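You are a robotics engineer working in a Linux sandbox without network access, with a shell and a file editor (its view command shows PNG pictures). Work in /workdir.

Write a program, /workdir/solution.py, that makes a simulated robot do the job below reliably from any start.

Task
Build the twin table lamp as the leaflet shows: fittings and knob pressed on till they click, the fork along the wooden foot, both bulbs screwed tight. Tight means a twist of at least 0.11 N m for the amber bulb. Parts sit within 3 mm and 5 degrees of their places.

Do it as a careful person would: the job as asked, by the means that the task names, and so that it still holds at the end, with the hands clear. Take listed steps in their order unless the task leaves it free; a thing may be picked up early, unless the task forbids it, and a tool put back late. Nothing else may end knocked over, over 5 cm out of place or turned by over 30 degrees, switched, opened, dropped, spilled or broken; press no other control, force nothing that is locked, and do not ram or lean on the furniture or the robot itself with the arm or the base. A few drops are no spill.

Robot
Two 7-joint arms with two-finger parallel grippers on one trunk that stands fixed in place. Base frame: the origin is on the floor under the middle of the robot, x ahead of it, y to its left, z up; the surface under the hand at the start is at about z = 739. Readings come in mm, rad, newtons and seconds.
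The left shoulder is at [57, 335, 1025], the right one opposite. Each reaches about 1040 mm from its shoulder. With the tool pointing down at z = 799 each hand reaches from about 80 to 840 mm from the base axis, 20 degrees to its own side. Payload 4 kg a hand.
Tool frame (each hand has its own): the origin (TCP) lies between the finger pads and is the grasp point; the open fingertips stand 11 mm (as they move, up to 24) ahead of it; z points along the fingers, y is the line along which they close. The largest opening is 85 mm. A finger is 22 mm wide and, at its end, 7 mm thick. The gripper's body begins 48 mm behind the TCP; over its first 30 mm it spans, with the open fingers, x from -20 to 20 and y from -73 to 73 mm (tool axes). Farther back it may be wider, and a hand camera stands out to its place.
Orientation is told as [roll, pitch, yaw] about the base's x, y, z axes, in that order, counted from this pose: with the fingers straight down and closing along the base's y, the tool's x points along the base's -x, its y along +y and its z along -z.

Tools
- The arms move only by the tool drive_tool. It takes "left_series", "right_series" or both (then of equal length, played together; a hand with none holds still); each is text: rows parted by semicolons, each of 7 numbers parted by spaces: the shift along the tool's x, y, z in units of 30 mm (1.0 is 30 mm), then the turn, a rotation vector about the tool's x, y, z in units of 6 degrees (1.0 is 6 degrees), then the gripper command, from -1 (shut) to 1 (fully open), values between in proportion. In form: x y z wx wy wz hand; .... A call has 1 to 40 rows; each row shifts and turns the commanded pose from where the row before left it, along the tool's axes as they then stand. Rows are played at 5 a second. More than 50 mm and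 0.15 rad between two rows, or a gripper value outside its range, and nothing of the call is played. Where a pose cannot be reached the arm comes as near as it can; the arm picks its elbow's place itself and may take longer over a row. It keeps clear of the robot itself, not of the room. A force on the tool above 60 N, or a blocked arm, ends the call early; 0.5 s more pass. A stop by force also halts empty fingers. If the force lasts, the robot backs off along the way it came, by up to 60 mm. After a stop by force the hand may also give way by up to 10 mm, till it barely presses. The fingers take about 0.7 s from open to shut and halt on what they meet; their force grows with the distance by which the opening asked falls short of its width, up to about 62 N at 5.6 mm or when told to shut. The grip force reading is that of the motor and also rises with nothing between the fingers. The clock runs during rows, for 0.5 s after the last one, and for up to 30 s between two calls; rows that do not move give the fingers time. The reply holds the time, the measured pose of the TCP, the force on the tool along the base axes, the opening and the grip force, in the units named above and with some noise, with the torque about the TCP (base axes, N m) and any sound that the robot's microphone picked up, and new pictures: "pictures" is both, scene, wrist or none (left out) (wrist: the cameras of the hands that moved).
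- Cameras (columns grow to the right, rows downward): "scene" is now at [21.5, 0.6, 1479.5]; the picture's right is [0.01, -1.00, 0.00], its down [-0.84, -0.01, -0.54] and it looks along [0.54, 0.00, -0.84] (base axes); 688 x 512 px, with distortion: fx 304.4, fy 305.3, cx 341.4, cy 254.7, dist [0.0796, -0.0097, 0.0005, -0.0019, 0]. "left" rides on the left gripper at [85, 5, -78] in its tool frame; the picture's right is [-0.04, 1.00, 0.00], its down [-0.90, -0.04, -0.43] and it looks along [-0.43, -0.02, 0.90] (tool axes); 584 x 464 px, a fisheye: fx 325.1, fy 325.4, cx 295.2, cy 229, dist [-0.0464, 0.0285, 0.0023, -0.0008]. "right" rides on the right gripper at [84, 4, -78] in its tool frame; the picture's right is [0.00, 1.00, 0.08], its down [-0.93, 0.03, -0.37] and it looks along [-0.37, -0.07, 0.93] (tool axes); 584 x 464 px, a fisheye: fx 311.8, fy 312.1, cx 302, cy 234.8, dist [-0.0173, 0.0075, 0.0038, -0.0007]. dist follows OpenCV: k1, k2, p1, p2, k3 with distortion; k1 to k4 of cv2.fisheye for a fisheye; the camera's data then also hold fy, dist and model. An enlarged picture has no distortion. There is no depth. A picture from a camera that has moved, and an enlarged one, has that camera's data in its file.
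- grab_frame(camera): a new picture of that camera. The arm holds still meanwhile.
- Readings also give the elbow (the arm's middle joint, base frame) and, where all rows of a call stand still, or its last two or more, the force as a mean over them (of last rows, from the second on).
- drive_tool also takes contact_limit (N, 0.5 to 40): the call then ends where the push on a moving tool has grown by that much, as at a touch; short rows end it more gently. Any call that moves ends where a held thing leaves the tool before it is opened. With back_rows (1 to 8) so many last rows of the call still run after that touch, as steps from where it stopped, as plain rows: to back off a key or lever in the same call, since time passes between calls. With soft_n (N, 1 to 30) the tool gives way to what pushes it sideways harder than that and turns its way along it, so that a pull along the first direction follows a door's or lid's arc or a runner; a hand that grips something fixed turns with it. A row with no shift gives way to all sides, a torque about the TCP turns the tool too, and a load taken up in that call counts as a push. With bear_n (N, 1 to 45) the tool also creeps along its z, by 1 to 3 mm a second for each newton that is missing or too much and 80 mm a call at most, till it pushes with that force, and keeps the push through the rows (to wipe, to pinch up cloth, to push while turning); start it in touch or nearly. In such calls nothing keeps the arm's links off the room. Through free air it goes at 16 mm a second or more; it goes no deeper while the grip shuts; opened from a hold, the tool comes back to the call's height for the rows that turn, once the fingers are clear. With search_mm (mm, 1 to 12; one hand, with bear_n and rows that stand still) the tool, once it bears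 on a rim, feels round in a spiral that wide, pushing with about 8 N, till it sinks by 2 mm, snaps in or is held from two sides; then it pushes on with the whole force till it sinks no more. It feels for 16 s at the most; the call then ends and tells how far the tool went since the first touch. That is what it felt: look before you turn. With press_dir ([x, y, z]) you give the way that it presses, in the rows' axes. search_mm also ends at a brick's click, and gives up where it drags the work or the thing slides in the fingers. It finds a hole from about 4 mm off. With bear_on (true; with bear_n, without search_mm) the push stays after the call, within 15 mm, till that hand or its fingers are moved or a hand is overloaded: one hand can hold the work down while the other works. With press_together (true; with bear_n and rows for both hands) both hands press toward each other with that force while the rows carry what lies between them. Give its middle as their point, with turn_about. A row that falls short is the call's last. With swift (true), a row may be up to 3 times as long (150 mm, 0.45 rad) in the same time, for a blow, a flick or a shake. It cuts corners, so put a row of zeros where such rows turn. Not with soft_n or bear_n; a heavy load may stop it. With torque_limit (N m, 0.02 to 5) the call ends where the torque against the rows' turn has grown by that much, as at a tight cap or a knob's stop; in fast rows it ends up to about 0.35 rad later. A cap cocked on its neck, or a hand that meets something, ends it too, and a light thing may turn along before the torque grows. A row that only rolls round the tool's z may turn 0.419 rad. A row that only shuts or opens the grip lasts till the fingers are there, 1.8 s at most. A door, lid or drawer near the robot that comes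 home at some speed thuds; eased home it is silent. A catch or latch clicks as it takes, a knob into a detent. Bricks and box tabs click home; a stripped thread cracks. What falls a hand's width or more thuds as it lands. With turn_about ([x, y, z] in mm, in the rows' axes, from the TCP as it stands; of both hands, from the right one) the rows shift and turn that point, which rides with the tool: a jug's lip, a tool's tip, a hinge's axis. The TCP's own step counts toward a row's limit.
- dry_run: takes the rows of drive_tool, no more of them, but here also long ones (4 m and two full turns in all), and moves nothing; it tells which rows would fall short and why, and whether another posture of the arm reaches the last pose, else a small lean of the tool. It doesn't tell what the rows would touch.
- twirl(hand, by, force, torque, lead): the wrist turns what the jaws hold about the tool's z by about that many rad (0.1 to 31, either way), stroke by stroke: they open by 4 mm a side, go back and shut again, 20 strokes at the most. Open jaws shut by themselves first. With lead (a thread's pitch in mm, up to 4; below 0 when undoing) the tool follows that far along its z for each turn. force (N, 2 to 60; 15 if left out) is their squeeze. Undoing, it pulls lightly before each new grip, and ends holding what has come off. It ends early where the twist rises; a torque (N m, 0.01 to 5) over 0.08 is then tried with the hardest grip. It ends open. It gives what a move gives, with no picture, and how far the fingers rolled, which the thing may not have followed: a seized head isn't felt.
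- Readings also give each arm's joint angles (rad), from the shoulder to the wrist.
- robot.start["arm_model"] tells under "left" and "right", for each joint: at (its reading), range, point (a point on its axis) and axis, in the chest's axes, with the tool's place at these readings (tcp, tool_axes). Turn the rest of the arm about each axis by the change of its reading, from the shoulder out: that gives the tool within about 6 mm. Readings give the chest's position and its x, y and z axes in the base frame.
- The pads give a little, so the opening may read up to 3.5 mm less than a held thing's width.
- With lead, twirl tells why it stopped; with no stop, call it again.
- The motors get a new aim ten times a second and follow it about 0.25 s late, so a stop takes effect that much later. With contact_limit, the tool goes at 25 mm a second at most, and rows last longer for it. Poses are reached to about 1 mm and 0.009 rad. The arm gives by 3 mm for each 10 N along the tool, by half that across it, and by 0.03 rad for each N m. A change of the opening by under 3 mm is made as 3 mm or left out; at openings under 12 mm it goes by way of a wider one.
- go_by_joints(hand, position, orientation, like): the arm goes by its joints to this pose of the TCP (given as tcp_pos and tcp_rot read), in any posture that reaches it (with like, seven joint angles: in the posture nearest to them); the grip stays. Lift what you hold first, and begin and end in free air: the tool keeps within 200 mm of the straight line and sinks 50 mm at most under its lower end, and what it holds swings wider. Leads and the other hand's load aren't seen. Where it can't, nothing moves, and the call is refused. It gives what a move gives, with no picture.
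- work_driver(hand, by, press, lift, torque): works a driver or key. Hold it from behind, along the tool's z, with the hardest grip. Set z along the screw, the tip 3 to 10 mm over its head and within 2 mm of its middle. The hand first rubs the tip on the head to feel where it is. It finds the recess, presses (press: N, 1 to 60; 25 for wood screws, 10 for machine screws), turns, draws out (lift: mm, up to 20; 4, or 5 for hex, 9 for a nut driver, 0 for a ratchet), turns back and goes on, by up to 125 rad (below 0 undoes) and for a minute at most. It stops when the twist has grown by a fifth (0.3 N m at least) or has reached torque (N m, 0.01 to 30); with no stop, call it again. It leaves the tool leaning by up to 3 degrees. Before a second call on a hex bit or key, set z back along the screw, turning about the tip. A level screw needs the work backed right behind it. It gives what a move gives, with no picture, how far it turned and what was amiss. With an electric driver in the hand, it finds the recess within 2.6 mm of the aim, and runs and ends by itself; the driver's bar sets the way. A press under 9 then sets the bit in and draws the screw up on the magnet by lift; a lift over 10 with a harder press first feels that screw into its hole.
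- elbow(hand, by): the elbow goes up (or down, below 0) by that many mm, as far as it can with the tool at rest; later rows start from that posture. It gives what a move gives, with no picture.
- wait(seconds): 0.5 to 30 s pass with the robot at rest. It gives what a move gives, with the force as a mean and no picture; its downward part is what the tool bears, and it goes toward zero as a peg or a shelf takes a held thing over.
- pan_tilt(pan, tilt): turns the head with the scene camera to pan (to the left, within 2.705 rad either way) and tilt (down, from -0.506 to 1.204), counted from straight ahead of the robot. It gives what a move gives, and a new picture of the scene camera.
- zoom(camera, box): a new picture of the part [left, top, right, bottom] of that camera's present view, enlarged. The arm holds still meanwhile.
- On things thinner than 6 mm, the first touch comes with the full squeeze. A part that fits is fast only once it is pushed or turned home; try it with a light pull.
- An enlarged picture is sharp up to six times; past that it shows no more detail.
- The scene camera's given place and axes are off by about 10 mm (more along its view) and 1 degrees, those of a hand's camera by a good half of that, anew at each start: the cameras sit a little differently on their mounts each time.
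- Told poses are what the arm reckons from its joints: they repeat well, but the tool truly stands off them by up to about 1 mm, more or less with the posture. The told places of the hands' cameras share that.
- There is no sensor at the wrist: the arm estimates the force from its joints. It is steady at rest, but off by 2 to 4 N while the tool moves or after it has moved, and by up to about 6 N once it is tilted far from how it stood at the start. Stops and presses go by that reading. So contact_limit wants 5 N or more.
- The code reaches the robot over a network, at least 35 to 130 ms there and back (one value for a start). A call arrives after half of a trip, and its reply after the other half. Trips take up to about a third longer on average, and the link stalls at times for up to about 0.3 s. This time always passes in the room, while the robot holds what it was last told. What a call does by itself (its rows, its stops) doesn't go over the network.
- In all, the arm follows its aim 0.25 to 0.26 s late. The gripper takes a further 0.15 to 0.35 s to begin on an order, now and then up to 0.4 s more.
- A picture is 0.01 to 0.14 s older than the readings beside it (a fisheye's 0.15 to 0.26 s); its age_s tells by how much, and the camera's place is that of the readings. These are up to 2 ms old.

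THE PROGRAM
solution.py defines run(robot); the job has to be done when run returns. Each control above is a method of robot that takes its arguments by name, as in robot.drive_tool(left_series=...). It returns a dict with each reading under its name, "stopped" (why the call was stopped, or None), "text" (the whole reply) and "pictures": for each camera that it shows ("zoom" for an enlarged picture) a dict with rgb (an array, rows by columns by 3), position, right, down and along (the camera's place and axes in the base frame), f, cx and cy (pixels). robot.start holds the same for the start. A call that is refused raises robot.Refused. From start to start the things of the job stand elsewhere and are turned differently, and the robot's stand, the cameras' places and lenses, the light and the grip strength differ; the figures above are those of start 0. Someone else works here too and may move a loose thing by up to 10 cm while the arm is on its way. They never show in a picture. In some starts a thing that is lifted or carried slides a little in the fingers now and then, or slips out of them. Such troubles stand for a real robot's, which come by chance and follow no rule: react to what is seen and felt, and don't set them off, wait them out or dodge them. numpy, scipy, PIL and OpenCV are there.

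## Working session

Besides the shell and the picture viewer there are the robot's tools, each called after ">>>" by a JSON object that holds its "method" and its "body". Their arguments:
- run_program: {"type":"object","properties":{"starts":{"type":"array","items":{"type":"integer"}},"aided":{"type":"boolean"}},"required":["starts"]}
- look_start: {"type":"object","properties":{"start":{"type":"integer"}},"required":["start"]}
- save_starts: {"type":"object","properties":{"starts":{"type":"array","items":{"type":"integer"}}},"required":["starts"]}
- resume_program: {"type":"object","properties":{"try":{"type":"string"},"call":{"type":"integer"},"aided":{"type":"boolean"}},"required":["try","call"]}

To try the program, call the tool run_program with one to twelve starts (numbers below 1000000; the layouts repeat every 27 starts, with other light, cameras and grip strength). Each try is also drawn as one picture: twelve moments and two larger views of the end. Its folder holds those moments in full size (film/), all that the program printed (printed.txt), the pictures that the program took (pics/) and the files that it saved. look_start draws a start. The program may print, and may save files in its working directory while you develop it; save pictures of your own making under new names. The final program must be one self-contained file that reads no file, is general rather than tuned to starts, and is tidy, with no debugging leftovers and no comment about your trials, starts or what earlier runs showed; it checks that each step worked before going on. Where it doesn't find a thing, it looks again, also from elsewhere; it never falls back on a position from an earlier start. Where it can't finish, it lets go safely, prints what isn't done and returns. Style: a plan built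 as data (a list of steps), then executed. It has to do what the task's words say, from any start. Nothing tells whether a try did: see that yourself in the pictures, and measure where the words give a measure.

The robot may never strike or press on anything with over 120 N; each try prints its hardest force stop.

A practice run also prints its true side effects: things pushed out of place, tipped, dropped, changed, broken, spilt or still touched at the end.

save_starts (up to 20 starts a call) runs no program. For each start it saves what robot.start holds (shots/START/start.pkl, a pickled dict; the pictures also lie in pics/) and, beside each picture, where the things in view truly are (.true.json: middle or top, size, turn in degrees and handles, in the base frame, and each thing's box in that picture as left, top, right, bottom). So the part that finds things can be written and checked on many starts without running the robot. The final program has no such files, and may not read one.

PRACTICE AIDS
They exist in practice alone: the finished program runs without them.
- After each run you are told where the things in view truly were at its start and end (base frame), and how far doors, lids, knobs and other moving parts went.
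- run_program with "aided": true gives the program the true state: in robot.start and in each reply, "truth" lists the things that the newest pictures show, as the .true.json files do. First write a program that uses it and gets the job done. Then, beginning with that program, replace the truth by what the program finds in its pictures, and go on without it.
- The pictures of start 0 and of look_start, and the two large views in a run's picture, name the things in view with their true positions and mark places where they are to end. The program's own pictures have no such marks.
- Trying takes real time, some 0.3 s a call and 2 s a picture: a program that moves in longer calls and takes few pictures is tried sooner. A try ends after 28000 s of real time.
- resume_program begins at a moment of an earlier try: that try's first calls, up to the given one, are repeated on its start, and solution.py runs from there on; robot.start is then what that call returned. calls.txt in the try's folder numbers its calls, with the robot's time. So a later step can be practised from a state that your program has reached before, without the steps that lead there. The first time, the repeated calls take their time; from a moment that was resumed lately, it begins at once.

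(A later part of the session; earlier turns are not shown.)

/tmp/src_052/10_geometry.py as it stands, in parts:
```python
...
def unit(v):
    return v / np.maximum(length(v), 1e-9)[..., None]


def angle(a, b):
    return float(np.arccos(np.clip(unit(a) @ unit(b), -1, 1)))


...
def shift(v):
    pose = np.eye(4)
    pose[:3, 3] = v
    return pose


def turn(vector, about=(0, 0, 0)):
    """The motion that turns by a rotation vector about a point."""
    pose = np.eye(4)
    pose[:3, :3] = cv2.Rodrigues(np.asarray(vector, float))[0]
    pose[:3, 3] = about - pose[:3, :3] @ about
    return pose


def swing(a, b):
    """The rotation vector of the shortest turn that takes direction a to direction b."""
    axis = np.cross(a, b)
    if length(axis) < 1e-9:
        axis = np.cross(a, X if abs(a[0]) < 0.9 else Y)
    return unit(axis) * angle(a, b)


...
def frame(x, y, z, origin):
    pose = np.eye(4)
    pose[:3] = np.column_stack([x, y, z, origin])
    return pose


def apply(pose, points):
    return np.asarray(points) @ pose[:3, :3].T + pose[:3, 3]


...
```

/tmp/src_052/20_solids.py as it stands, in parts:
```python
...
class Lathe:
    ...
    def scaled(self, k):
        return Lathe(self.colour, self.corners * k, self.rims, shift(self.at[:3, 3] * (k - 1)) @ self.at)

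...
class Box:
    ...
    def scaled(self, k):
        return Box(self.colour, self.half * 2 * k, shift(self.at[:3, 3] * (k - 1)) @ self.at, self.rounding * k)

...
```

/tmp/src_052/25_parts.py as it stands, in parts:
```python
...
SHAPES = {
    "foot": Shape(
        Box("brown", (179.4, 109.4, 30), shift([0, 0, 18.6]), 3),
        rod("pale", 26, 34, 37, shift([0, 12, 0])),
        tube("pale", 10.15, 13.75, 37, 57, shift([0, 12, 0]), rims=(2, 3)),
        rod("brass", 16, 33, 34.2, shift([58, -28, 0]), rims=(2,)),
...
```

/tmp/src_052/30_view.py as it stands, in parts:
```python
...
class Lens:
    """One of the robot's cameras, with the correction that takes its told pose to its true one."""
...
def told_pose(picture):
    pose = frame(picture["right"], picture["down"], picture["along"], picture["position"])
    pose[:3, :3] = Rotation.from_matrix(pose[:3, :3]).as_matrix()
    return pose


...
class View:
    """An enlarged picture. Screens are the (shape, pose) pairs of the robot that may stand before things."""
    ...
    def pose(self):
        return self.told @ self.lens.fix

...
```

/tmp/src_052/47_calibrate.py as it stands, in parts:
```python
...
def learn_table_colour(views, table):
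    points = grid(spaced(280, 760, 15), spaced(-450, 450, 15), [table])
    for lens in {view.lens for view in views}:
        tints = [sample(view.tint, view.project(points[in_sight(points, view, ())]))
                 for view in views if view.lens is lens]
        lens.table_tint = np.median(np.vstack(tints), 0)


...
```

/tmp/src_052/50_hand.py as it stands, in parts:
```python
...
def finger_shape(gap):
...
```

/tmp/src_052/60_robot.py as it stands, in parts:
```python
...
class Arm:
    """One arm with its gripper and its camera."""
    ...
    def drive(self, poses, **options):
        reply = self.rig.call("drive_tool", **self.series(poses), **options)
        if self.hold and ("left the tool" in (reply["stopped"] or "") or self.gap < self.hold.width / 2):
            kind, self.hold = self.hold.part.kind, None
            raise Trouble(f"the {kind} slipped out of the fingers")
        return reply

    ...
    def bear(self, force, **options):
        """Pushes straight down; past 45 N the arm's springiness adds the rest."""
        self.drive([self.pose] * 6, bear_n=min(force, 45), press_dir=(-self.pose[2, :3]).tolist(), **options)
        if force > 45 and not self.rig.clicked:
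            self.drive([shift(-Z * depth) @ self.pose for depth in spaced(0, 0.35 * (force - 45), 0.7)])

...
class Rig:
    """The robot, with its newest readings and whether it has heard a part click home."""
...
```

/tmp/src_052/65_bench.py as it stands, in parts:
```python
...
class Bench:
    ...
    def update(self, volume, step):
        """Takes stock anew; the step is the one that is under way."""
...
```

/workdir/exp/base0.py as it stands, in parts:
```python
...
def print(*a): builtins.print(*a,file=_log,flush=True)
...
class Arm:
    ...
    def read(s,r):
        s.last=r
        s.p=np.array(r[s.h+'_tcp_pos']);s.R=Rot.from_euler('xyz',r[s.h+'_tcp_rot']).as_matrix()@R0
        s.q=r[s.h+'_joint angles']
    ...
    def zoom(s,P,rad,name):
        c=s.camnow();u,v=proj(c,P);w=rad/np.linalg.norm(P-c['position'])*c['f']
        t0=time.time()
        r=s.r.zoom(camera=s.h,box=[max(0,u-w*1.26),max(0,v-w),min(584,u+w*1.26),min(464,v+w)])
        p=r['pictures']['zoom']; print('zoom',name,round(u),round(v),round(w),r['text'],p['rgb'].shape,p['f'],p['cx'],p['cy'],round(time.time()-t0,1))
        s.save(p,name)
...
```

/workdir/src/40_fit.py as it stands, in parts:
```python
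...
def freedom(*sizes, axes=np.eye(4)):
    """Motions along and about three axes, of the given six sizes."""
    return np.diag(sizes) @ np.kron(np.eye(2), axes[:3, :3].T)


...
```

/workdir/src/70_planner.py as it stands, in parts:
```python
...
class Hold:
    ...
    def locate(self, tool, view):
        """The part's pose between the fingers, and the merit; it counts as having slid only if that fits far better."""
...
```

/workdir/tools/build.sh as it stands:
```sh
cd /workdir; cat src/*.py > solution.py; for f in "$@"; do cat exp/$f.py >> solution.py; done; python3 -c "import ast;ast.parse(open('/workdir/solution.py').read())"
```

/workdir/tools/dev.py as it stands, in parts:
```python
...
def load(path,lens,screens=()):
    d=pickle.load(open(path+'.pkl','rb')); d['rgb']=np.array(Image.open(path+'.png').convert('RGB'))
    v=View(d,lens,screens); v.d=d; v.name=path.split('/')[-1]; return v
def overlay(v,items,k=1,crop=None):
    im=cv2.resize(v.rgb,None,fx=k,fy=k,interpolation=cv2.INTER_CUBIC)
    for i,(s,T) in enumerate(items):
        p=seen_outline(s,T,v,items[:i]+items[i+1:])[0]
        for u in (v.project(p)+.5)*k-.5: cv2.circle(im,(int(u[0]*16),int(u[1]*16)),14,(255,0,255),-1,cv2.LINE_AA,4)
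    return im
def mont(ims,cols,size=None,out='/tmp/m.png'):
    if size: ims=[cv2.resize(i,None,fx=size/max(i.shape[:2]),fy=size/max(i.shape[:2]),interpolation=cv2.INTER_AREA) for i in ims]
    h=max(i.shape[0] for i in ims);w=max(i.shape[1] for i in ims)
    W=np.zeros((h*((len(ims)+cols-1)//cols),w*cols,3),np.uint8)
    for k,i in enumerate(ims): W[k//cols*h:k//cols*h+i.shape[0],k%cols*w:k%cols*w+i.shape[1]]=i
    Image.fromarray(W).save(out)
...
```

View /tmp/m.png

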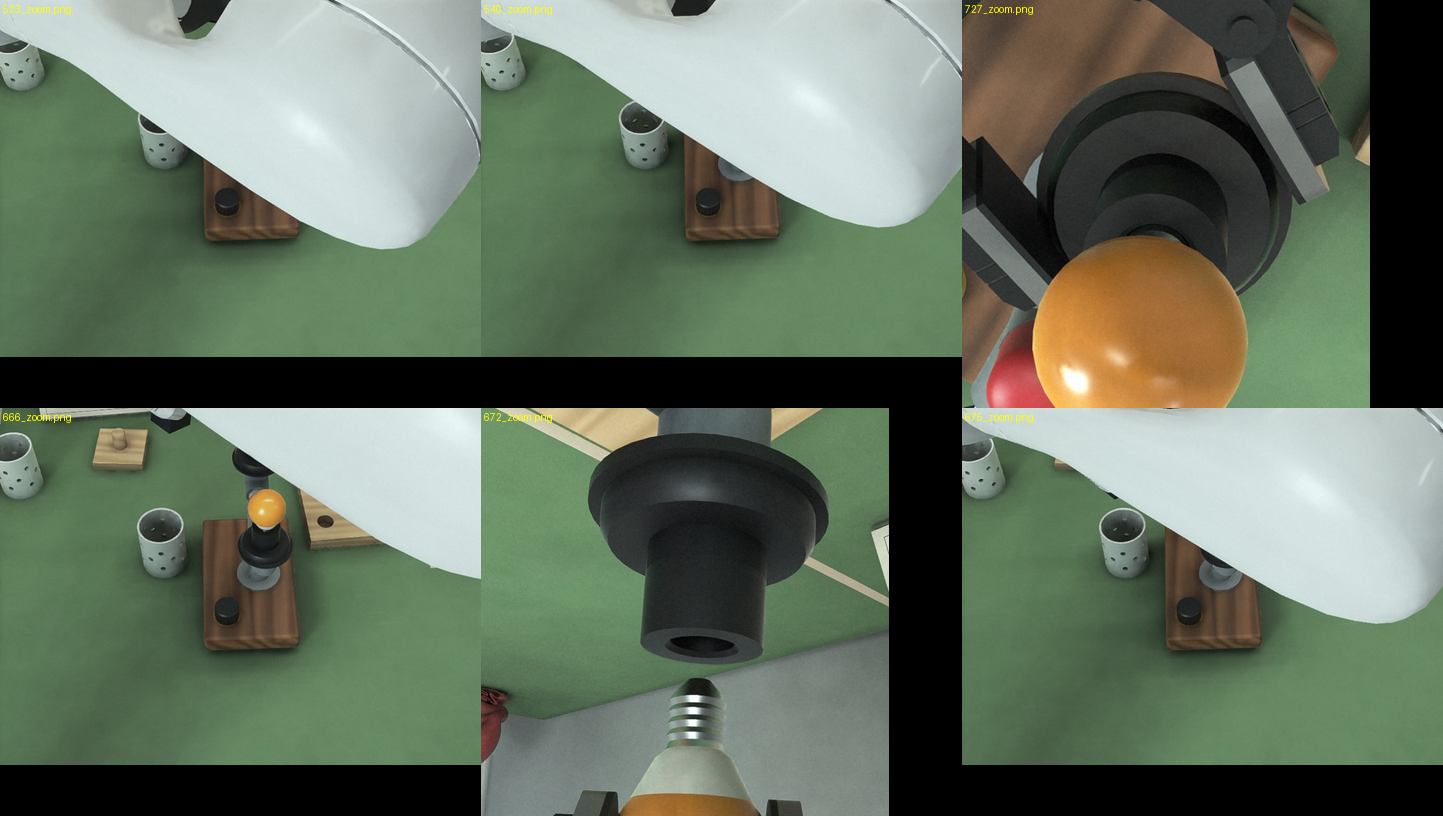

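```bash
cd /workdir && cat > exp/e20.py <<'EOF'


def run(robot):
    rig = Rig.__new__(Rig)
    rig.robot, rig.readings, rig.clicked = robot, dict(robot.start), False
    arm = Arm.__new__(Arm)
    arm.rig, arm.hand, arm.side, arm.hold, arm.asked_gap = rig, "right", -1, None, 0

    def show(tag):
        r = robot.zoom(camera="right", box=[170, 60, 430, 330])
        rig.readings.update(r)
        print(tag, "tcp", np.round(arm.position, 1), "z", np.round(arm.pose[:3, 2], 3), "y", np.round(arm.pose[:3, 1], 3),
              "F", rig.readings["right_ft_force"])
        truth = r.get("truth")
        things = truth if isinstance(truth, list) else sum((v for v in truth.values() if isinstance(v, list)), [])
        for t in things:
            if "amber" in str(t) or "black lamp holder" in str(t):
                print("   ", {k: v for k, v in t.items() if k != "box"})
    show("before")
    for i in range(3):
        r = arm.drive([shift(-Z * d) @ arm.pose for d in (1, 2, 3, 4, 5, 6)], contact_limit=6)
        print("stopped", r["stopped"])
        show(f"after{i}")
        if r["stopped"]:
            break
    arm.bear(9)
    show("bear")
EOF
sh tools/build.sh e20
```

```text
(no output)
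```

>>> {"method": "resume_program", "body": {"try": "060_start6017", "call": 474, "aided": true}}

```text
start 6017: the program ran to its end; ended at 1055 s after 5 calls; force stops 0; side effects: tl bulb1 is still touched; picture: runs/061_start6017/film.png
truly, at the start (base frame, mm): wooden lamp foot middle [587.0, -8.0, 777.0], turned -177.0 degrees; drilled pipe shade middle [572.0, 96.0, 783.0], turned -89.0 degrees; drilled pipe shade middle [701.0, 292.0, 783.0], turned 16.0 degrees; black dimmer knob middle [777.0, -83.0, 758.0], turned 57.0 degrees; white stem pipe middle [607.0, 251.0, 787.0], turned -74.0 degrees; grey pipe fork middle [758.0, 165.0, 801.0], turned -94.0 degrees; red end cap middle [540.0, 269.0, 759.0], turned -147.0 degrees; black lamp holder middle [507.0, -172.0, 772.0], turned 94.0 degrees; amber bulb middle [733.0, 13.0, 763.0], turned -90.0 degrees; black lamp holder middle [431.0, -183.0, 772.0], turned -172.0 degrees; amber bulb middle [740.0, -251.0, 763.0], turned -33.0 degrees; blue gland nut middle [570.0, 349.0, 773.0], turned -60.0 degrees; white cable gland middle [613.0, 373.0, 769.0], turned -60.0 degrees; cream lamp holder middle [489.0, 418.0, 768.0], turned -40.0 degrees; drilled parts block middle [613.0, 373.0, 761.0], turned -60.0 degrees; opal bulb middle [658.0, 399.0, 781.0], turned -60.0 degrees
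truly, at the end (base frame, mm): wooden lamp foot middle [527.0, -6.0, 777.0], turned -178.0 degrees; drilled pipe shade middle [572.0, 96.0, 783.0], turned -89.0 degrees; drilled pipe shade middle [701.0, 292.0, 783.0], turned 16.0 degrees; black dimmer knob middle [471.0, 19.0, 791.0], turned 16.0 degrees; white stem pipe middle [528.0, -17.0, 823.0], turned -87.0 degrees; grey pipe fork middle [528.0, -17.0, 875.0], turned 3.0 degrees; red end cap middle [528.0, -17.0, 900.0], turned 153.0 degrees; black lamp holder middle [470.0, -20.0, 918.0], turned 111.0 degrees; amber bulb middle [471.0, -20.0, 953.0], turned 55.0 degrees; black lamp holder middle [587.0, -14.0, 916.0], turned -112.0 degrees; amber bulb middle [589.0, -16.0, 966.0], turned 146.0 degrees; four-hole block middle [658.0, -132.0, 759.0], turned -84.0 degrees; cream lamp holder middle [489.0, 418.0, 768.0], turned -40.0 degrees; silver reflector cone middle [598.0, 465.0, 765.0], turned 53.0 degrees; slim shade jar middle [700.0, 556.0, 792.0], turned -118.0 degrees; peg block middle [758.0, 165.0, 768.0], turned -93.0 degrees
before tcp [578.7  -7.4 987.1] z [ 0.566 -0.565 -0.6  ] y [ 0.705  0.709 -0.002] F [-0.2, -1.5, -0.3]
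    {'name': 'black lamp holder', 'centre': [469.0, -20.0, 917.0], 'size': [53.0, 53.0, 46.0], 'yaw': 111.0, 'tilt': 1, 'foot_top_z': [893.0, 941.0]}
    {'name': 'amber bulb', 'centre': [470.0, -20.0, 952.0], 'size': [34.0, 34.0, 55.0], 'yaw': 55.0, 'tilt': 1, 'foot_top_z': [924.0, 981.0]}
    {'name': 'black lamp holder', 'centre': [586.0, -14.0, 917.0], 'size': [53.0, 53.0, 46.0], 'yaw': -112.0, 'tilt': 0, 'foot_top_z': [894.0, 939.0]}
    {'name': 'amber bulb', 'centre': [588.0, -16.0, 968.0], 'size': [34.0, 34.0, 55.0], 'yaw': 147.0, 'tilt': 8, 'foot_top_z': [938.0, 998.0]}
stopped stopped in row 6 (right hand): the force on the tool changed by as much as was asked; the commanded pose now lies on the row's line, as far along as the tool got
after0 tcp [579.3  -7.7 985. ] z [ 0.566 -0.565 -0.6  ] y [ 0.705  0.709 -0.002] F [-1.1, -0.1, 1.3]
    {'name': 'black lamp holder', 'centre': [469.0, -20.0, 917.0], 'size': [53.0, 53.0, 46.0], 'yaw': 111.0, 'tilt': 2, 'foot_top_z': [893.0, 941.0]}
    {'name': 'amber bulb', 'centre': [470.0, -20.0, 953.0], 'size': [34.0, 34.0, 55.0], 'yaw': 55.0, 'tilt': 2, 'foot_top_z': [924.0, 981.0]}
    {'name': 'black lamp holder', 'centre': [587.0, -14.0, 916.0], 'size': [53.0, 53.0, 46.0], 'yaw': -112.0, 'tilt': 0, 'foot_top_z': [893.0, 939.0]}
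    {'name': 'amber bulb', 'centre': [588.0, -16.0, 966.0], 'size': [34.0, 34.0, 55.0], 'yaw': 147.0, 'tilt': 8, 'foot_top_z': [936.0, 996.0]}
bear tcp [579.7  -7.3 984.3] z [ 0.573 -0.566 -0.593] y [0.706 0.708 0.005] F [-2.2, -0.2, 8.9]
    {'name': 'black lamp holder', 'centre': [470.0, -20.0, 918.0], 'size': [53.0, 53.0, 46.0], 'yaw': 111.0, 'tilt': 2, 'foot_top_z': [893.0, 942.0]}
    {'name': 'amber bulb', 'centre': [471.0, -20.0, 953.0], 'size': [34.0, 34.0, 55.0], 'yaw': 55.0, 'tilt': 2, 'foot_top_z': [925.0, 981.0]}
    {'name': 'black lamp holder', 'centre': [587.0, -14.0, 916.0], 'size': [53.0, 53.0, 46.0], 'yaw': -112.0, 'tilt': 1, 'foot_top_z': [893.0, 939.0]}
    {'name': 'amber bulb', 'centre': [589.0, -16.0, 966.0], 'size': [34.0, 34.0, 55.0], 'yaw': 146.0, 'tilt': 8, 'foot_top_z': [936.0, 996.0]}
```

```bash
cd /workdir && sh tools/build.sh && cmp solution.py /tmp/solution_clean_058.py && echo restored; cat exp/load3.py; cat src/40_fit.py
```

```text
restored
exec(open('/workdir/tools/dev.py').read())
O=sum((pickle.load(open(f'/tmp/load{k}.pkl','rb')) for k in (0,1)),[]);ims=[]
for run,n,kind,g,p0,m0,p,m,t,tool,s in O:
    if f"{run[5:8]}/{run.split('start')[1]}#{n}" in sys.argv[1:]:
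        L=Lens();v=load(f'{run}/v{n:03d}',L);L.fix=v.d['fix'];v.screens=[(finger_shape(round(v.d['gap'])),v.d['tool'])]
        v.rgb=(255*(v.rgb/255.)**.8).astype(np.uint8)
        for q,mm in((p0,m0),(p,m)):
            im=overlay(v,[(SHAPES[kind].scaled(s),q)]);cv2.putText(im,f'{n} {mm:.2f}',(5,30),0,1,(255,255,0),2);ims.append(im)
mont(ims,4,450)
# ---------------------------------------------------------------- fitting shapes to pictures

CREDIBLE = 0.38  # the merit from which a fit is believed


def in_sight(points, view, screens):
    """Which of the points lie in the picture with none of the (shape, pose) screens before them."""
    seen = view.shows(points)
    near_robot = sample(view.clear, view.project(points)) < 1
    for things, doubtful in ((screens, True), (view.screens, near_robot)):
        for shape, pose in things:
            back, asked = inverse(pose), seen & doubtful
            if asked.any():
                seen[asked] = ~shape.hides(apply(back, points[asked]), apply(back, view.eye))
    return seen


def seen_outline(shape, pose, view, screens=()):
    """The visible outline: points, tangents, and directions across the line of sight."""
    points, tangents = shape.outline(apply(inverse(pose), view.eye), 1.5 if shape.radius < 30 else 2.5)
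    points, tangents = apply(pose, points), tangents @ pose[:3, :3].T
    across = np.cross(tangents, unit(points - view.eye))
    seen = in_sight(points, view, [(shape, pose), *screens]) & (length(across) > 0.25)
    return points[seen], tangents[seen], unit(across[seen])


def best_shift(shape, pose, views, shifts, slack, screens=()):
    """The pose, among the shifted ones, whose outline lies best on edges, and its score."""
    total, count = np.zeros(len(shifts)), 20
    for view in views:
        points, tangents, _ = seen_outline(shape, pose, view, screens)
        if len(points):
            a, b = unit(view.project(points + 0.1 * tangents) - view.project(points)).T
            blur = min(max(1.0, round(2 * slack / view.grain(points.mean(0))) / 2), 20)
            for some in np.array_split(np.arange(len(points)), len(points) // 100 + 1):
                edges = sample(view.spread_edges(blur), view.project(points[some] + shifts[:, None]))
                total += np.minimum(edges[..., 0] * (b * b - a * a)[some] - edges[..., 1] * (2 * a * b)[some], 1).sum(1)
            count += len(points)
    best = int(np.argmax(total))
    return shift(shifts[best]) @ pose, total[best] / count


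def match_edges(shape, pose, view, reach, screens=()):
    """For each outline point: the direction across it, how far that way an edge lies, and its weight."""
    points, _, across = seen_outline(shape, pose, view, screens)
    if not len(points):
        return points, across, np.zeros(0), np.zeros(0)
    grain = view.grain(points.mean(0))
    reach = max(reach, 1.5 * grain)
    steps = np.arange(-int(2 * reach / grain) - 2, int(2 * reach / grain) + 3) * grain / 2
    lines = points[:, None] + across[:, None] * steps[:, None]
    sideways = np.cross(unit(points - view.eye), across)[:, None] * grain
    tone = np.mean([sample(view.tone, view.project(lines + k * sideways)) for k in (-2, 0, 2)], 0)
    slope = length(tone[:, 2:] - tone[:, :-2])
    before, here, after = slope[:, :-2], slope[:, 1:-1], slope[:, 2:]
    weight = edge_weight(here) * (here >= before) * (here > after)
    pick = np.arange(len(points)), np.argmax(weight * here ** 0.3 * np.exp(-(steps[2:-2] / reach) ** 2), 1)
    bend = np.maximum(2 * here - before - after, 1e-6)[pick]
    offset = steps[2:-2][pick[1]] + np.clip((after - before)[pick] / (2 * bend), -1, 1) * grain / 2
    return points, across, offset, weight[pick]


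def refine(shape, pose, views, freedom, screens=(), reaches=(2.0, 1.2, 0.8, 0.5)):
    """Fits the pose to edges; returns it with the share of the outline that edges bear out.

    Each row of freedom is a motion (shift, rotation vector) of the size by which the pose may be off.
    """
    moved, support = np.zeros(len(freedom)), 0.0
    for reach in reaches:
        points, across, offset, weight = map(np.concatenate, zip(*(
            match_edges(shape, pose, view, reach, screens) for view in views)))
        if len(points) < 12:
            return pose, 0.0
        middle = apply(pose, shape.middle)
        slopes = np.hstack([across, np.cross(points - middle, across)]) @ freedom.T
        step = np.zeros(len(freedom))
        for tolerance in reach * np.array([1, 0.6, 0.4, 0.3]):
            trust = weight / (1 + ((offset - slopes @ step) / tolerance) ** 2) ** 2
            step = np.linalg.solve((slopes.T * trust) @ slopes + np.eye(len(step)), (slopes.T * trust) @ offset - moved)
        moved += step
        motion = step @ freedom
        pose = shift(motion[:3]) @ turn(motion[3:], middle) @ pose
        support = float(np.mean(weight * (np.abs(offset - slopes @ step) < max(reach, 0.5))))
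    return pose, support


def freedom(*sizes, axes=np.eye(4)):
    """Motions along and about three axes, of the given six sizes."""
    return np.diag(sizes) @ np.kron(np.eye(2), axes[:3, :3].T)


def colour_match(shape, pose, views, screens=()):
    """The share of the shape's visible surface that has its colour in the pictures; a bore is too dark to count."""
    points, normals, colours = shape.skin(4 if shape.radius < 50 else 7)
    outside = (unit(points[:, :2]) * normals[:, :2]).sum(1) > -0.99
    points, normals = apply(pose, points), normals @ pose[:3, :3].T
    matches = [np.zeros(1)]
    for view in views:
        seen = outside & ((normals * unit(view.eye - points)).sum(1) > 0.3)
        seen[seen] = in_sight(points[seen], view, [(shape, pose), *screens])
        matches += [sample(view.likeness(colour), view.project(points[seen & (colours == colour)]))
                    for colour in set(colours[seen])]
    return float(np.concatenate(matches).mean())


def locate(shape, guesses, views, moves, screens=(), span=6.0, plane=(X, Y)):
    """Searches a plane round the guessed poses and fits the best; returns the pose and its merit, from 0 to 1."""
    if not views:
        return guesses[0], 0.0
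    step = max(span / 8, 0.7)
    shifts = grid(*[spaced(-span, span, step)] * 2) @ np.array(plane)
    pose, _ = best_of(best_shift(shape, guess, views, shifts, 0.7 * step, screens) for guess in guesses)
    finest = np.clip(1.5 * max(view.grain(apply(pose, shape.middle)) for view in views), 0.5, 1.2)
    pose, support = refine(shape, pose, views, moves, screens, np.geomspace(max(1.5 * step, 1.5), finest, 4))
    return pose, support * np.sqrt(colour_match(shape, pose, views, screens))


def best_of(fits):
    return max(fits, key=lambda fit: fit[1])


def swivelled(shape, pose, axis, turns):
    """The pose turned about the shape's middle by each of the angles."""
    return [turn(axis * by, apply(pose, shape.middle)) @ pose for by in turns]
```

```bash
cd /workdir && cat exp/mkbench.py | head -60; sed -n 1,60p src/30_view.py
```

```text
exec(open('/workdir/tools/dev.py').read())
for k in map(int,sys.argv[1:]):
    t0=time.time();V,T,foot,s=calibrated(k);learn_table_colour(V,foot[2,3])
    self=Bench(foot,s);self.update(Volume(V,self.table),PLAN[0])
    pickle.dump(dict(scale=self.scale,table=self.table,heights=(self.clutter<0).sum(2).astype(np.uint8),lamp={k:(p.kind,p.pose) for k,p in self.lamp.items()},loose=[(p.kind,p.pose) for p in self.loose]),open(f'runs/013_start{k}/bench000.pkl','wb'))
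    import resource
    print(k,len(self.loose),round(max(min(length(p.middle-t['centre']) for t in T if KIND.get(t['name'])==p.kind) for p in self.loose),1),round(time.time()-t0),resource.getrusage(0).ru_maxrss//1000,flush=True)
# ---------------------------------------------------------------- pictures

# Ranges of redness, blueness and brightness, on a log scale and counted from the table's.
COLOURS = {
    "pale": [(0.05, 0.35), (-0.02, 0.38), (-0.75, 9)],
    "black": [(0.04, 0.38), (-0.05, 0.38), (-9, -0.15)],
    "red": [(0.7, 9), (-0.5, 0.5), (-9, 9)],
    "amber": [(0.38, 0.8), (-9, -0.18), (-1.1, 9)],
    "brass": [(0.1, 0.6), (-9, -0.05), (-0.9, 9)],
    "brown": [(0.31, 0.68), (-0.25, 0.17), (-0.85, 0.2)],
}


class Lens:
    """One of the robot's cameras, with the correction that takes its told pose to its true one."""

    def __init__(self):
        self.fix = np.eye(4)
        self.table_tint = np.zeros(3)


def told_pose(picture):
    pose = frame(picture["right"], picture["down"], picture["along"], picture["position"])
    pose[:3, :3] = Rotation.from_matrix(pose[:3, :3]).as_matrix()
    return pose


def sample(image, pixels):
    """The image's values at an array of pixel positions; zero outside it."""
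    flat = pixels.reshape(-1, 2).astype(np.float32)
    padded = np.resize(flat, (len(flat) // 1000 + 1, 1000, 2))
    values = cv2.remap(image, padded, None, cv2.INTER_LINEAR)
    return values.reshape(-1, *image.shape[2:])[:len(flat)].reshape(pixels.shape[:-1] + image.shape[2:])


class View:
    """An enlarged picture. Screens are the (shape, pose) pairs of the robot that may stand before things."""

    def __init__(self, picture, lens, screens=()):
        self.rgb = np.ascontiguousarray(picture["rgb"], np.uint8)
        self.told, self.lens, self.screens = told_pose(picture), lens, list(screens)
        self.f, self.centre = picture["f"], np.array([picture["cx"], picture["cy"]])
        self.size = np.array(self.rgb.shape[1::-1])

    @property
    def pose(self):
        return self.told @ self.lens.fix

    @property
    def eye(self):
        return self.pose[:3, 3]

    def project(self, points):
        local = apply(inverse(self.pose), points)
        return local[..., :2] / np.maximum(local[..., 2:], 1e-3) * self.f + self.centre

    def shows(self, points):
        pixels = self.project(points)
        return ((pixels > 2) & (pixels < self.size - 3)).all(-1)
```

```bash
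cd /workdir && cat tools/dev.py; cat exp/load2.py; cat exp/dbg.py | head -90; nproc
```

```text
import glob,pickle,sys,os,time
import numpy as np
from PIL import Image
np.set_printoptions(precision=2,suppress=True,linewidth=200)
for f in sorted(glob.glob('/workdir/src/*.py')): exec(compile(open(f).read(),f,'exec'))
def load(path,lens,screens=()):
    d=pickle.load(open(path+'.pkl','rb')); d['rgb']=np.array(Image.open(path+'.png').convert('RGB'))
    v=View(d,lens,screens); v.d=d; v.name=path.split('/')[-1]; return v
def overlay(v,items,k=1,crop=None):
    im=cv2.resize(v.rgb,None,fx=k,fy=k,interpolation=cv2.INTER_CUBIC)
    for i,(s,T) in enumerate(items):
        p=seen_outline(s,T,v,items[:i]+items[i+1:])[0]
        for u in (v.project(p)+.5)*k-.5: cv2.circle(im,(int(u[0]*16),int(u[1]*16)),14,(255,0,255),-1,cv2.LINE_AA,4)
    return im
def mont(ims,cols,size=None,out='/tmp/m.png'):
    if size: ims=[cv2.resize(i,None,fx=size/max(i.shape[:2]),fy=size/max(i.shape[:2]),interpolation=cv2.INTER_AREA) for i in ims]
    h=max(i.shape[0] for i in ims);w=max(i.shape[1] for i in ims)
    W=np.zeros((h*((len(ims)+cols-1)//cols),w*cols,3),np.uint8)
    for k,i in enumerate(ims): W[k//cols*h:k//cols*h+i.shape[0],k%cols*w:k%cols*w+i.shape[1]]=i
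    Image.fromarray(W).save(out)
def rect(v,o,ax,ay,xr,yr,k,step=5):
    xs=np.arange(xr[0],xr[1],1/k);ys=np.arange(yr[1],yr[0],-1/k)
    P=o+xs[None,:,None]*np.array(ax)+ys[:,None,None]*np.array(ay)
    im=sample(v.rgb,v.project(P)).copy(); im=(255*(im/255.)**.6).astype(np.uint8); g=im.copy()
    for x in range(int(np.ceil(xr[0]/step))*step,int(xr[1]),step):
        u=int(round((x-xr[0])*k));cv2.line(g,(u,0),(u,9999),(0,0,255),1)
        if x%(2*step)==0: [cv2.putText(q,str(x),(u-8,12),0,.4,(255,0,0),1) for q in (im,g)]
    for y in range(int(np.ceil(yr[0]/step))*step,int(yr[1]),step):
        u=int(round((yr[1]-y)*k));cv2.line(g,(0,u),(9999,u),(0,0,255),1)
        if y%(2*step)==0: [cv2.putText(q,str(y),(0,u+4),0,.4,(255,0,0),1) for q in (im,g)]
    return cv2.addWeighted(im,.7,g,.3,0)
with contextlib.suppress(OSError): os.remove("/tmp/m.png")
def survey_data(k,run='013'):
    d=f'/workdir/runs/{run}_start{k}';L={'left':Lens(),'right':Lens()};V=[]
    for f in sorted(glob.glob(d+'/v*.pkl')):
        p=pickle.load(open(f,'rb'));V.append(load(f[:-4],L[p['camera']],[(finger_shape(round(p['gap'])),p['tool'])]))
    T=pickle.load(open(d+'/truth.pkl','rb')) if os.path.exists(d+'/truth.pkl') else None
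    return V,L,T
KIND={'wooden lamp foot':'foot','drilled pipe shade':'shade','black dimmer knob':'knob','white stem pipe':'stem','grey pipe fork':'fork','red end cap':'cap','black lamp holder':'holder','amber bulb':'bulb'}
STARTS=[0,1,2,3,31,5,6,7,8,9,10,11]
def calibrated(k):
    V,L,T=survey_data(k);foot,s,L['left'].fix,L['right'].fix=pickle.load(open('/workdir/exp/cal.pkl','rb'))[k]
    return V,T,foot,s
def tinted(k):
    V,T,foot,s=calibrated(k)
    G=grid(spaced(280,760,15),spaced(-450,450,15),[foot[2,3]])
    for L in {v.lens for v in V}:
        L.table_tint=np.median(np.vstack([sample(v.tint,v.project(G[in_sight(G,v,[])])) for v in V if v.lens is L]),0)
    return V,T,foot,{n:v.scaled(s) for n,v in SHAPES.items()}
exec(open('/workdir/tools/dev.py').read())
O=sum((pickle.load(open(f'/tmp/load{k}.pkl','rb')) for k in (0,1)),[]);print(len(O),max(o[8] for o in O))
for run,n,kind,g,p0,m0,p,m,t,tool,s in O:
    d=length((p-p0)[:3,3]);a=np.degrees(angle(p[:3,2],p0[:3,2]))
    if d>1.2 or a>2: print(run[5:],n,kind,f'{m0:.2f}>{m:.2f}','old',np.degrees(rotation_vector(p0@inverse(g))@tool[:3,:3]).round(),'new',np.degrees(rotation_vector(p@inverse(g))@tool[:3,:3]).round(),((p-p0)[:3,3]@tool[:3,:3]).round(1))


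# ================================================================ DEBUG (not part of the final file)
import pickle, sys, time, traceback
from PIL import Image
np.set_printoptions(precision=1,suppress=True,linewidth=200)
_log=open('log.txt','w')
def log(*a): print(re.sub(r' +',' ',' '.join(map(str,a))).replace('[ ','['),file=_log,flush=True)
_call=Rig.call
_n=[0]
def call(self,name,**kw):
    _n[0]+=1
    r=_call(self,name,**kw)
    h='left' if 'left_series' in kw or kw.get('hand')=='left' or kw.get('camera')=='left' else 'right'
    extra=[l for l in r['text'].split('\n') if not re.match(r'(left_|right_|chest|stopped in|head pan|time:|.*times; it has|(left|right) joints allow)',l)]
    o={k:v for k,v in kw.items() if 'series' not in k and k!='press_dir'}
    A=self.arms[h=='right']
    if name=='zoom':
        p=r['pictures']['zoom'];Image.fromarray(p['rgb']).save(f'v{_n[0]:03d}.png',compress_level=1)
        pickle.dump(dict({k:v for k,v in p.items() if k!='rgb'},camera=kw['camera'],tool=A.pose,gap=A.gap,fix=A.lens.fix,tint=A.lens.table_tint,**(dict(head=(self.lens.fix,self.lens.table_tint),arms=[(a.pose,a.gap) for a in self.arms],lamp={k:(p.kind,p.pose) for k,p in _B[-1].lamp.items()},scale=_B[-1].scale) if kw['camera']=='scene' else {})),open(f'v{_n[0]:03d}.pkl','wb'))
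    elif name!='dry_run': log(f' #{_n[0]}',name.replace('drive_tool',''),h[0],o or '','t',r['time'],np.array(r[h+'_tcp_pos']),'F',np.array(r[h+'_ft_force']),'gap',r[h+'_finger_gap'],'J',np.array(r[h+'_joint angles']),(r['stopped'] or '').split('; the comm')[0].replace('the force on the tool changed by as much as was asked','TOUCH'),extra or '')
    else: log(f' #{_n[0]}',name,h[0],r['text'][:200].replace('\n',' '))
    return r
Rig.call=call
_pic=Arm.picture
def picture(self,rays):
    v=_pic(self,rays);v.n=_n[0];return v
Arm.picture=picture
_lk=Rig.look
def lk(self,*a):
    v=_lk(self,*a);v.n=_n[0];return v
Rig.look=lk
_locate=locate;_fits=[];_B=[]
def locate(shape,guesses,views,moves,screens=(),span=6.0,plane=(X,Y)):
    pose,merit=_locate(shape,guesses,views,moves,screens,span,plane)
    f=sys._getframe(1);who=f.f_code.co_name
    if who in('locate','in_seat'): who=f.f_back.f_code.co_name
    if who=='fit_foot': who=f.f_back.f_back.f_code.co_name
    if who!='apparent_pose':
        kind=([k for b in _B for k,s in b.shapes.items() if s is shape]+['?'])[0];g=guesses[0] if len(guesses)<8 else guesses[len(guesses)//(6 if who=='sight_load' and len(guesses)>20 else 2)]
        d=pose[:3,3]-g[:3,3];rv=np.degrees(rotation_vector(pose@inverse(g)))
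        if who=='sight_load': R=f.f_locals['tool'][:3,:3];d=d@R;rv=rv@R
        log('fit',who,kind,[v.n for v in views][:2],'d',d,'rot',rv,f'm {merit:.2f}')
        _fits.append((who,kind,[v.n for v in views],g,pose,merit));pickle.dump((_B[-1].scale,_fits),open('fits.pkl','wb'))
    return pose,merit
_init=Bench.__init__
def init(self,*a): _init(self,*a);_B.append(self);log('bench',self.lamp['foot'].pose[:3,3],round(self.scale,3))
Bench.__init__=init
_find=Volume.find
def find(self,kind,shape,screens):
    p,m=_find(self,kind,shape,screens)
    log('found',kind,*([] if p is None else [apply(p,shape.middle),round(np.degrees(angle(p[:3,2],Z)))]),f'{m:.2f}');return p,m
Volume.find=find
_mc=Bench.map_clutter
def mc(self,vol):
    _mc(self,vol);pickle.dump(dict(views=[v.n for v in vol.views],fix=[(v.lens.fix,v.lens.table_tint) for v in vol.views],scale=self.scale,table=self.table,heights=(self.clutter<0).sum(2).astype(np.uint8),lamp={k:(p.kind,p.pose) for k,p in self.lamp.items()},loose=[(p.kind,p.pose) for p in self.loose]),open(f'bench{_n[0]:03d}.pkl','wb'))
Bench.map_clutter=mc
_tr=Planner.transfer
def tr(self,picks,*a):
    w=_tr(self,picks,*a)
    log('way',len(picks),*([w.arm.hand,f'cost {w.cost:.1f} width {w.hold.width:.0f} lean',*(round(np.degrees(angle(t[:3,2],-Z))*np.sign(t[2,0]+1e-9)) for t in (w.pick,w.place)),w.pick[:3,3],w.place[:3,3]] if w else [None]));return w
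Planner.transfer=tr
_co=Builder.carry_out
def co(self,step):
    log('STEP',step.action,step.name,'call',_n[0],'cpu',round(time.process_time()));return _co(self,step)
Builder.carry_out=co
_ltg=Builder.left_to_go
def ltg(arm,seat):
    d=(arm.pose@arm.hold.held)[:3,3]-seat[:3,3]
    if getattr(ltg,'n',0)!=_n[0]: log('togo',d[2].round(1),'side',(d*[1,1,0])@arm.pose[:3,:2])
    ltg.n=_n[0];return _ltg(arm,seat)
Builder.left_to_go=staticmethod(ltg)
def _ti(self,*a): Exception.__init__(self,*a);log('TROUBLE',*a)
Trouble.__init__=_ti
_run=run
def run(robot):
    try: _run(robot)
    except Exception: log('CRASH',traceback.format_exc());raise
    import resource
    log('END cpu',round(time.process_time()),'rss',resource.getrusage(0).ru_maxrss//1000)
2
```

```bash
cd /workdir && cat > exp/bt.py <<'EOF'
exec(open('/workdir/tools/dev.py').read())
import json
D='/workdir/runs/060_start6017/pics/'
def ld(n,L):
    d=json.load(open(D+f'{n}_zoom.json'));d['rgb']=np.array(Image.open(D+f'{n}_zoom.png').convert('RGB'));return View(d,L)
print(json.load(open(D+'518_zoom.json')))
L=Lens();learn_table_colour([ld(n,L) for n in ('027','029','032')],748)
z=unit(np.array([0.566,-0.565,-0.6]));y=unit(np.array([0.705,0.709,-0.002]));x=unit(np.cross(y,z));y=np.cross(z,x)
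tool=frame(x,y,z,[578.7,-7.4,993.]);S=SHAPES['bulb'].scaled(0.955)
ims=[]
for n in ('518','536','671','688'):
    v=ld(n,L);v.screens=[(finger_shape(33),shift(v.eye-ld('518',L).eye)@tool)]
    g=shift(v.eye-ld('518',L).eye)@shift(np.array([588,-16,974])-S.middle)
    plane=[unit(np.cross(apply(g,S.middle)-v.eye,y)),0.4*y]
    print(n,'view angle to axis',np.degrees(angle(v.eye-apply(g,S.middle),Z)))
    for t in np.arange(-.32,.33,.08):
        q=turn(y*t,apply(g,Z*38))@g
        out=[]
        for k in (1,4):
            p,m=locate(S,[q],[v],freedom(1.5,1,1.5,.01,.04*k,0,axes=tool),span=4,plane=plane)
            out+= [np.degrees(swing(Z,p[:3,2])@y).round(1),round(m,3),apply(p,S.middle).round(1)]
        print('  ',round(np.degrees(t)),*out)
        if n=='518' and round(t*100) in(-16,0,16): ims.append(overlay(v,[(S,locate(S,[q],[v],freedom(1.5,1,1.5,.01,.001,0,axes=tool),span=4,plane=plane)[0])]))
mont(ims,3,500)
EOF
OMP_NUM_THREADS=1 python exp/bt.py
```

```text
{'position': [504.1, 69.7, 973.0], 'right': [0.6566, 0.7526, -0.0499], 'down': [0.1427, -0.059, 0.988], 'along': [0.7406, -0.6559, -0.1462], 'f': 930.4, 'cx': 393.2, 'cy': 153.6, 'age_s': 0.222}
518 view angle to axis 90.47772421998084
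   -18 -18.3 0.37 [589.  -19.5 973.8] -15.9 0.37 [588.9 -19.5 973.5]
   -14 -13.5 0.449 [588.2 -19.1 972.8] -10.5 0.463 [588.1 -19.2 972.5]
   -9 -9.4 0.453 [587.8 -18.7 972.3] -9.6 0.452 [587.7 -18.7 972.3]
   -5 -4.6 0.336 [587.6 -17.5 971.4] -3.2 0.381 [587.8 -17.3 971.1]
   0 0.1 0.407 [587.6 -16.6 970.4] 2.6 0.435 [587.6 -16.6 970. ]
   5 4.5 0.365 [587.1 -15.9 970.1] 2.5 0.404 [587.1 -15.9 970.2]
   9 9.2 0.35 [586.4 -15.4 970. ] 7.7 0.359 [586.5 -15.4 970. ]
   14 13.8 0.341 [585.9 -14.7 970.3] 15.0 0.351 [585.9 -14.7 970.3]
   18 18.4 0.362 [585.4 -14.1 970.4] 18.4 0.355 [585.4 -14.1 970.4]
536 view angle to axis 90.47772421998084
   -18 -18.3 0.361 [589.5 -18.7 968.9] -16.4 0.376 [589.4 -18.6 968.9]
   -14 -13.8 0.361 [589.1 -18.1 968.8] -15.4 0.378 [589.1 -18.1 968.8]
   -9 -9.2 0.339 [588.3 -17.6 970.4] -8.8 0.325 [588.4 -17.5 970.3]
   -5 -4.6 0.384 [587.9 -16.8 969.5] -3.9 0.381 [588.  -16.9 969.4]
   0 0.0 0.393 [587.4 -16.4 968.6] -0.0 0.385 [587.3 -16.4 968.6]
   5 4.4 0.343 [586.5 -15.7 968.2] 1.7 0.369 [586.6 -15.8 968.3]
   9 9.2 0.343 [586.3 -15.1 968.9] 7.9 0.338 [586.3 -15.1 968.8]
   14 13.8 0.315 [585.7 -14.5 969.2] 13.8 0.329 [585.7 -14.5 969.2]
   18 18.3 0.326 [585.2 -13.9 969.6] 18.0 0.341 [585.2 -13.9 969.6]
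671 view angle to axis 90.47772421998084
   -18 -18.4 0.35 [588.7 -18.9 973. ] -13.7 0.351 [588.7 -18.8 973. ]
   -14 -13.7 0.351 [588.1 -18.4 973. ] -8.0 0.477 [588.  -18.3 972.5]
   -9 -8.8 0.479 [587.6 -17.7 972.7] -7.2 0.483 [587.6 -17.8 972.5]
   -5 -5.6 0.472 [587.3 -17.4 972.3] -6.9 0.459 [587.1 -17.3 972.5]
   0 -0.0 0.304 [586.6 -16.6 972.6] -6.9 0.445 [586.6 -16.8 972.6]
   5 4.5 0.29 [586.  -16.  972.6] 1.8 0.273 [586.  -16.1 972.9]
   9 9.2 0.275 [585.4 -15.4 973.2] 8.1 0.264 [585.4 -15.4 973.2]
   14 13.7 0.266 [584.7 -14.8 974.3] 15.4 0.276 [584.7 -14.8 974.2]
   18 18.4 0.298 [584.2 -14.3 973.9] 20.6 0.3 [584.3 -14.2 973.7]
688 view angle to axis 90.47772421998084
   -18 -18.3 0.369 [589.  -19.3 972.4] -17.8 0.371 [589.  -19.3 972.4]
   -14 -13.7 0.346 [588.6 -18.7 972.8] -7.0 0.498 [588.4 -18.6 972.4]
   -9 -9.0 0.459 [587.9 -18.1 972.5] -6.0 0.482 [587.9 -18.1 972.3]
   -5 -4.7 0.469 [587.5 -17.7 972.1] -5.0 0.461 [587.5 -17.7 972.2]
   0 0.3 0.36 [587.5 -16.3 971.2] 3.6 0.368 [587.7 -16.  970.4]
   5 4.5 0.373 [587.2 -15.4 970.3] 4.5 0.375 [587.2 -15.4 970.3]
   9 9.2 0.271 [585.8 -15.8 972.8] 8.5 0.267 [585.8 -15.8 972.7]
   14 13.8 0.284 [585.1 -15.2 973.3] 15.7 0.285 [585.1 -15.1 973.3]
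   18 18.4 0.281 [584.5 -14.6 973.8] 20.7 0.29 [584.5 -14.5 973.5]
```

View /tmp/m.png

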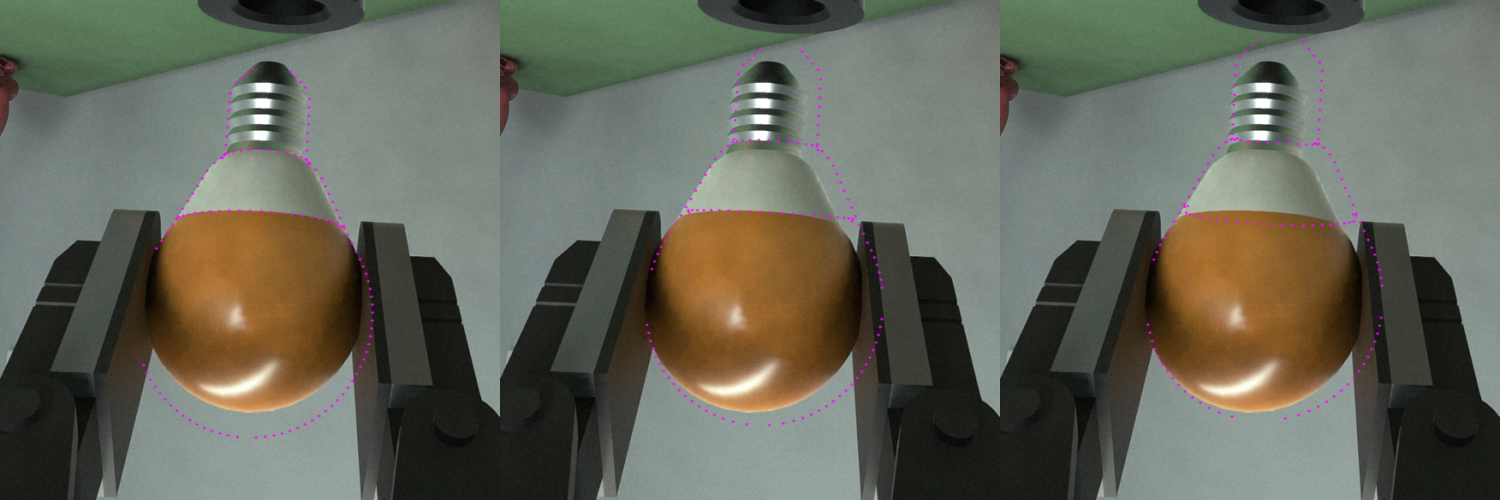

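```bash
cd /workdir && cat > exp/bt0.py <<'EOF'
exec(open('/workdir/tools/dev.py').read())
import json
D='/workdir/runs/060_start6017/pics/'
def ld(n,L):
    d=json.load(open(D+f'{n}_zoom.json'));d['rgb']=np.array(Image.open(D+f'{n}_zoom.png').convert('RGB'));return View(d,L)
z=unit(np.array([0.566,-0.565,-0.6]));y=unit(np.array([0.705,0.709,-0.002]));x=unit(np.cross(y,z));y=np.cross(z,x)
c=json.load(open(sorted(glob.glob('/workdir/runs/061_start6017/pics/*zoom.json'))[-3]))
MOUNT=inverse(frame(x,y,z,[578.7,-7.4,987.1]))@told_pose(c)
EOF
cat > exp/bt1.py <<'EOF'
exec(open('/workdir/exp/bt0.py').read())
print(MOUNT)
ns=[f[-12:-9] for f in sorted(glob.glob(D+'0[0-8]*zoom.png'))]
for n in ns: v=ld(n,Lens());print(n,v.eye,v.f,v.centre)
for n in ('502','504','508','515','518','657','659','663','668','671'):
    t=ld(n,Lens()).told@inverse(MOUNT);print(n,t[:3,3],np.degrees(angle(t[:3,2],-Z))*np.sign(t[2,0]))
EOF
ls runs/061_start6017/pics | tail; OMP_NUM_THREADS=1 python exp/bt1.py; cat src/47_calibrate.py | sed -n 1,50p
```

```text
523_zoom.json
523_zoom.png
525_zoom.json
525_zoom.png
527_zoom.json
527_zoom.png
[[  0.08  -0.88  -0.48  81.84]
 [  1.     0.06   0.06   2.87]
 [ -0.02  -0.48   0.88 -75.61]
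 [  0.     0.     0.     1.  ]]
009 [ 509.3  321.4 1123.9] 246.6 [291.4 322.8]
011 [ 611.   332.1 1140.3] 246.6 [291.4 322.8]
014 [ 755.9  322.1 1142.8] 246.6 [291.4 322.8]
016 [ 755.2   81.5 1142. ] 246.6 [291.4 322.8]
018 [ 610.9   90.4 1141.2] 246.6 [291.4 322.8]
021 [ 461.1   81.2 1135.7] 246.6 [291.4 322.8]
025 [ 514.5 -322.5 1121.9] 256.7 [291.8 304.8]
027 [ 616.3 -333.5 1139.8] 256.7 [291.8 304.8]
029 [ 760.7 -321.5 1143. ] 256.7 [291.8 304.8]
032 [ 760.6  -83.  1143.3] 256.7 [291.8 304.8]
034 [ 616.3  -93.6 1141.4] 256.7 [291.8 304.8]
036 [ 466.3  -83.4 1136.1] 256.7 [291.8 304.8]
039 [465.1   4.4 995.9] 256.7 [291.8 304.8]
041 [ 589.     5.9 1028.3] 256.7 [291.8 304.8]
044 [491.8 171.5 938.3] 256.7 [291.8 304.8]
046 [ 592.5   13.8 1027.1] 256.7 [291.8 304.8]
049 [ 721.3 -146.9  939.7] 256.7 [291.8 304.8]
051 [ 615.7   14.6 1027. ] 256.7 [291.8 304.8]
054 [ 541.7 -145.3  981.8] 256.7 [291.8 304.8]
059 [ 573.4  109.3 1001.7] 246.6 [291.4 322.8]
062 [ 609.5  -28.8 1026.9] 246.6 [291.4 322.8]
064 [717.8 132.2 947.3] 246.6 [291.4 322.8]
067 [ 581.6  -19.6 1028.4] 246.6 [291.4 322.8]
069 [ 490.3 -171.8  939.9] 246.6 [291.4 322.8]
072 [ 591.4   -5.7 1029.3] 246.6 [291.4 322.8]
074 [444.1   8.9 984.4] 246.6 [291.4 322.8]
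079 [  25.4    0.1 1483.8] 1071.7 [332.  312.8]
084 [814.5 -76.5 933. ] 1872.7 [457.5 347.8]
086 [823.3 -73.5 904.6] 1592.1 [440.5 199. ]
087 [  25.4    0.1 1483.8] 1071.7 [332.  312.8]
502 [ 721.29 -216.64  837.41] 22.154585292677314
504 [ 726.97 -226.87  809.19] 22.671145952796426
508 [ 733.84 -236.99  812.47] 22.687190261895964
515 [ 596.39  -28.71 1012.52] -53.50830336719425
518 [579.79  -9.61 993.08] -53.11112545717971
657 [339.6  245.49 835.03] 22.383570550972088
659 [344.6  252.53 810.07] 22.436806027381117
663 [354.01 263.86 811.91] 22.770170851100577
668 [ 596.45  -27.82 1012.76] -51.899590800662786
671 [579.96  -9.13 993.39] -51.88175380282339
# ---------------------------------------------------------------- calibration on the wooden foot

def learn_table_colour(views, table):
    points = grid(spaced(280, 760, 15), spaced(-450, 450, 15), [table])
    for lens in {view.lens for view in views}:
        tints = [sample(view.tint, view.project(points[in_sight(points, view, ())]))
                 for view in views if view.lens is lens]
        lens.table_tint = np.median(np.vstack(tints), 0)


def showing_whole(shape, pose, views):
    return [view for view in views if in_sight(apply(pose, shape.skin(15)[0]), view, ()).mean() > 0.85]


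def apparent_pose(shape, rough, view):
    """The pose that fits one picture alone, whatever that camera's errors, and its merit."""
    way = unit(apply(rough, shape.middle) - view.eye)
    guesses = [shift(way * depth) @ pose
               for depth in (-16, 0, 16) for pose in swivelled(shape, rough, Z, (-0.07, 0, 0.07))]
    pose, _ = locate(shape, guesses, [view], freedom(15, 15, 15, 0.02, 0.02, 0.08), span=18)
    return locate(shape, [pose], [view], freedom(10, 10, 10, 0.03, 0.03, 0.05), span=0)


def rough_foot(shape, volume):
    """Where the foot about is, while the cameras are not yet calibrated, and the merit of that."""
    fits = [(None, 0.0)]
    for pose in list(volume.hunches(shape, rest_turns("foot", 0), ()))[::4]:
        for view in showing_whole(shape, pose, volume.views_of(pose[:3, 3]))[:2]:
            seen, merit = best_of(apparent_pose(shape, guess, view) for guess in swivelled(shape, pose, Z, (0, np.pi)))
            middle = view.on_level(view.project(apply(seen, shape.middle)), volume.table + shape.middle[2])
            fits.append((shift(middle) @ turn(Z * heading(seen[:3, 0])) @ shift(-shape.middle), merit))
    return best_of(fits)


def calibrate(shape, rough, views):
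    """Sets the lenses' corrections so that all pictures agree about the foot.

    Returns the foot's pose and its size as a multiple of the shape's, or None if the pictures disagree.
    """
    lenses = list(dict.fromkeys(view.lens for view in views))
    fits = {view: apparent_pose(shape, rough, view) for view in showing_whole(shape, rough, views)}
    sightings = {view: inverse(view.pose) @ pose for view, (pose, merit) in fits.items() if merit > CREDIBLE}

    def unpack(values):
        fixes = {lens: shift(5 * fix[:3]) @ turn(fix[3:] / 100) for lens, fix in zip(lenses, values[5:].reshape(-1, 6))}
        return shift(values[:3]) @ rough @ turn(Z * values[3] / 100), 1 + values[4] / 100, fixes

    def misfit(values):
        foot, growth, fixes = unpack(values)
        errors = [values[5:]]
```

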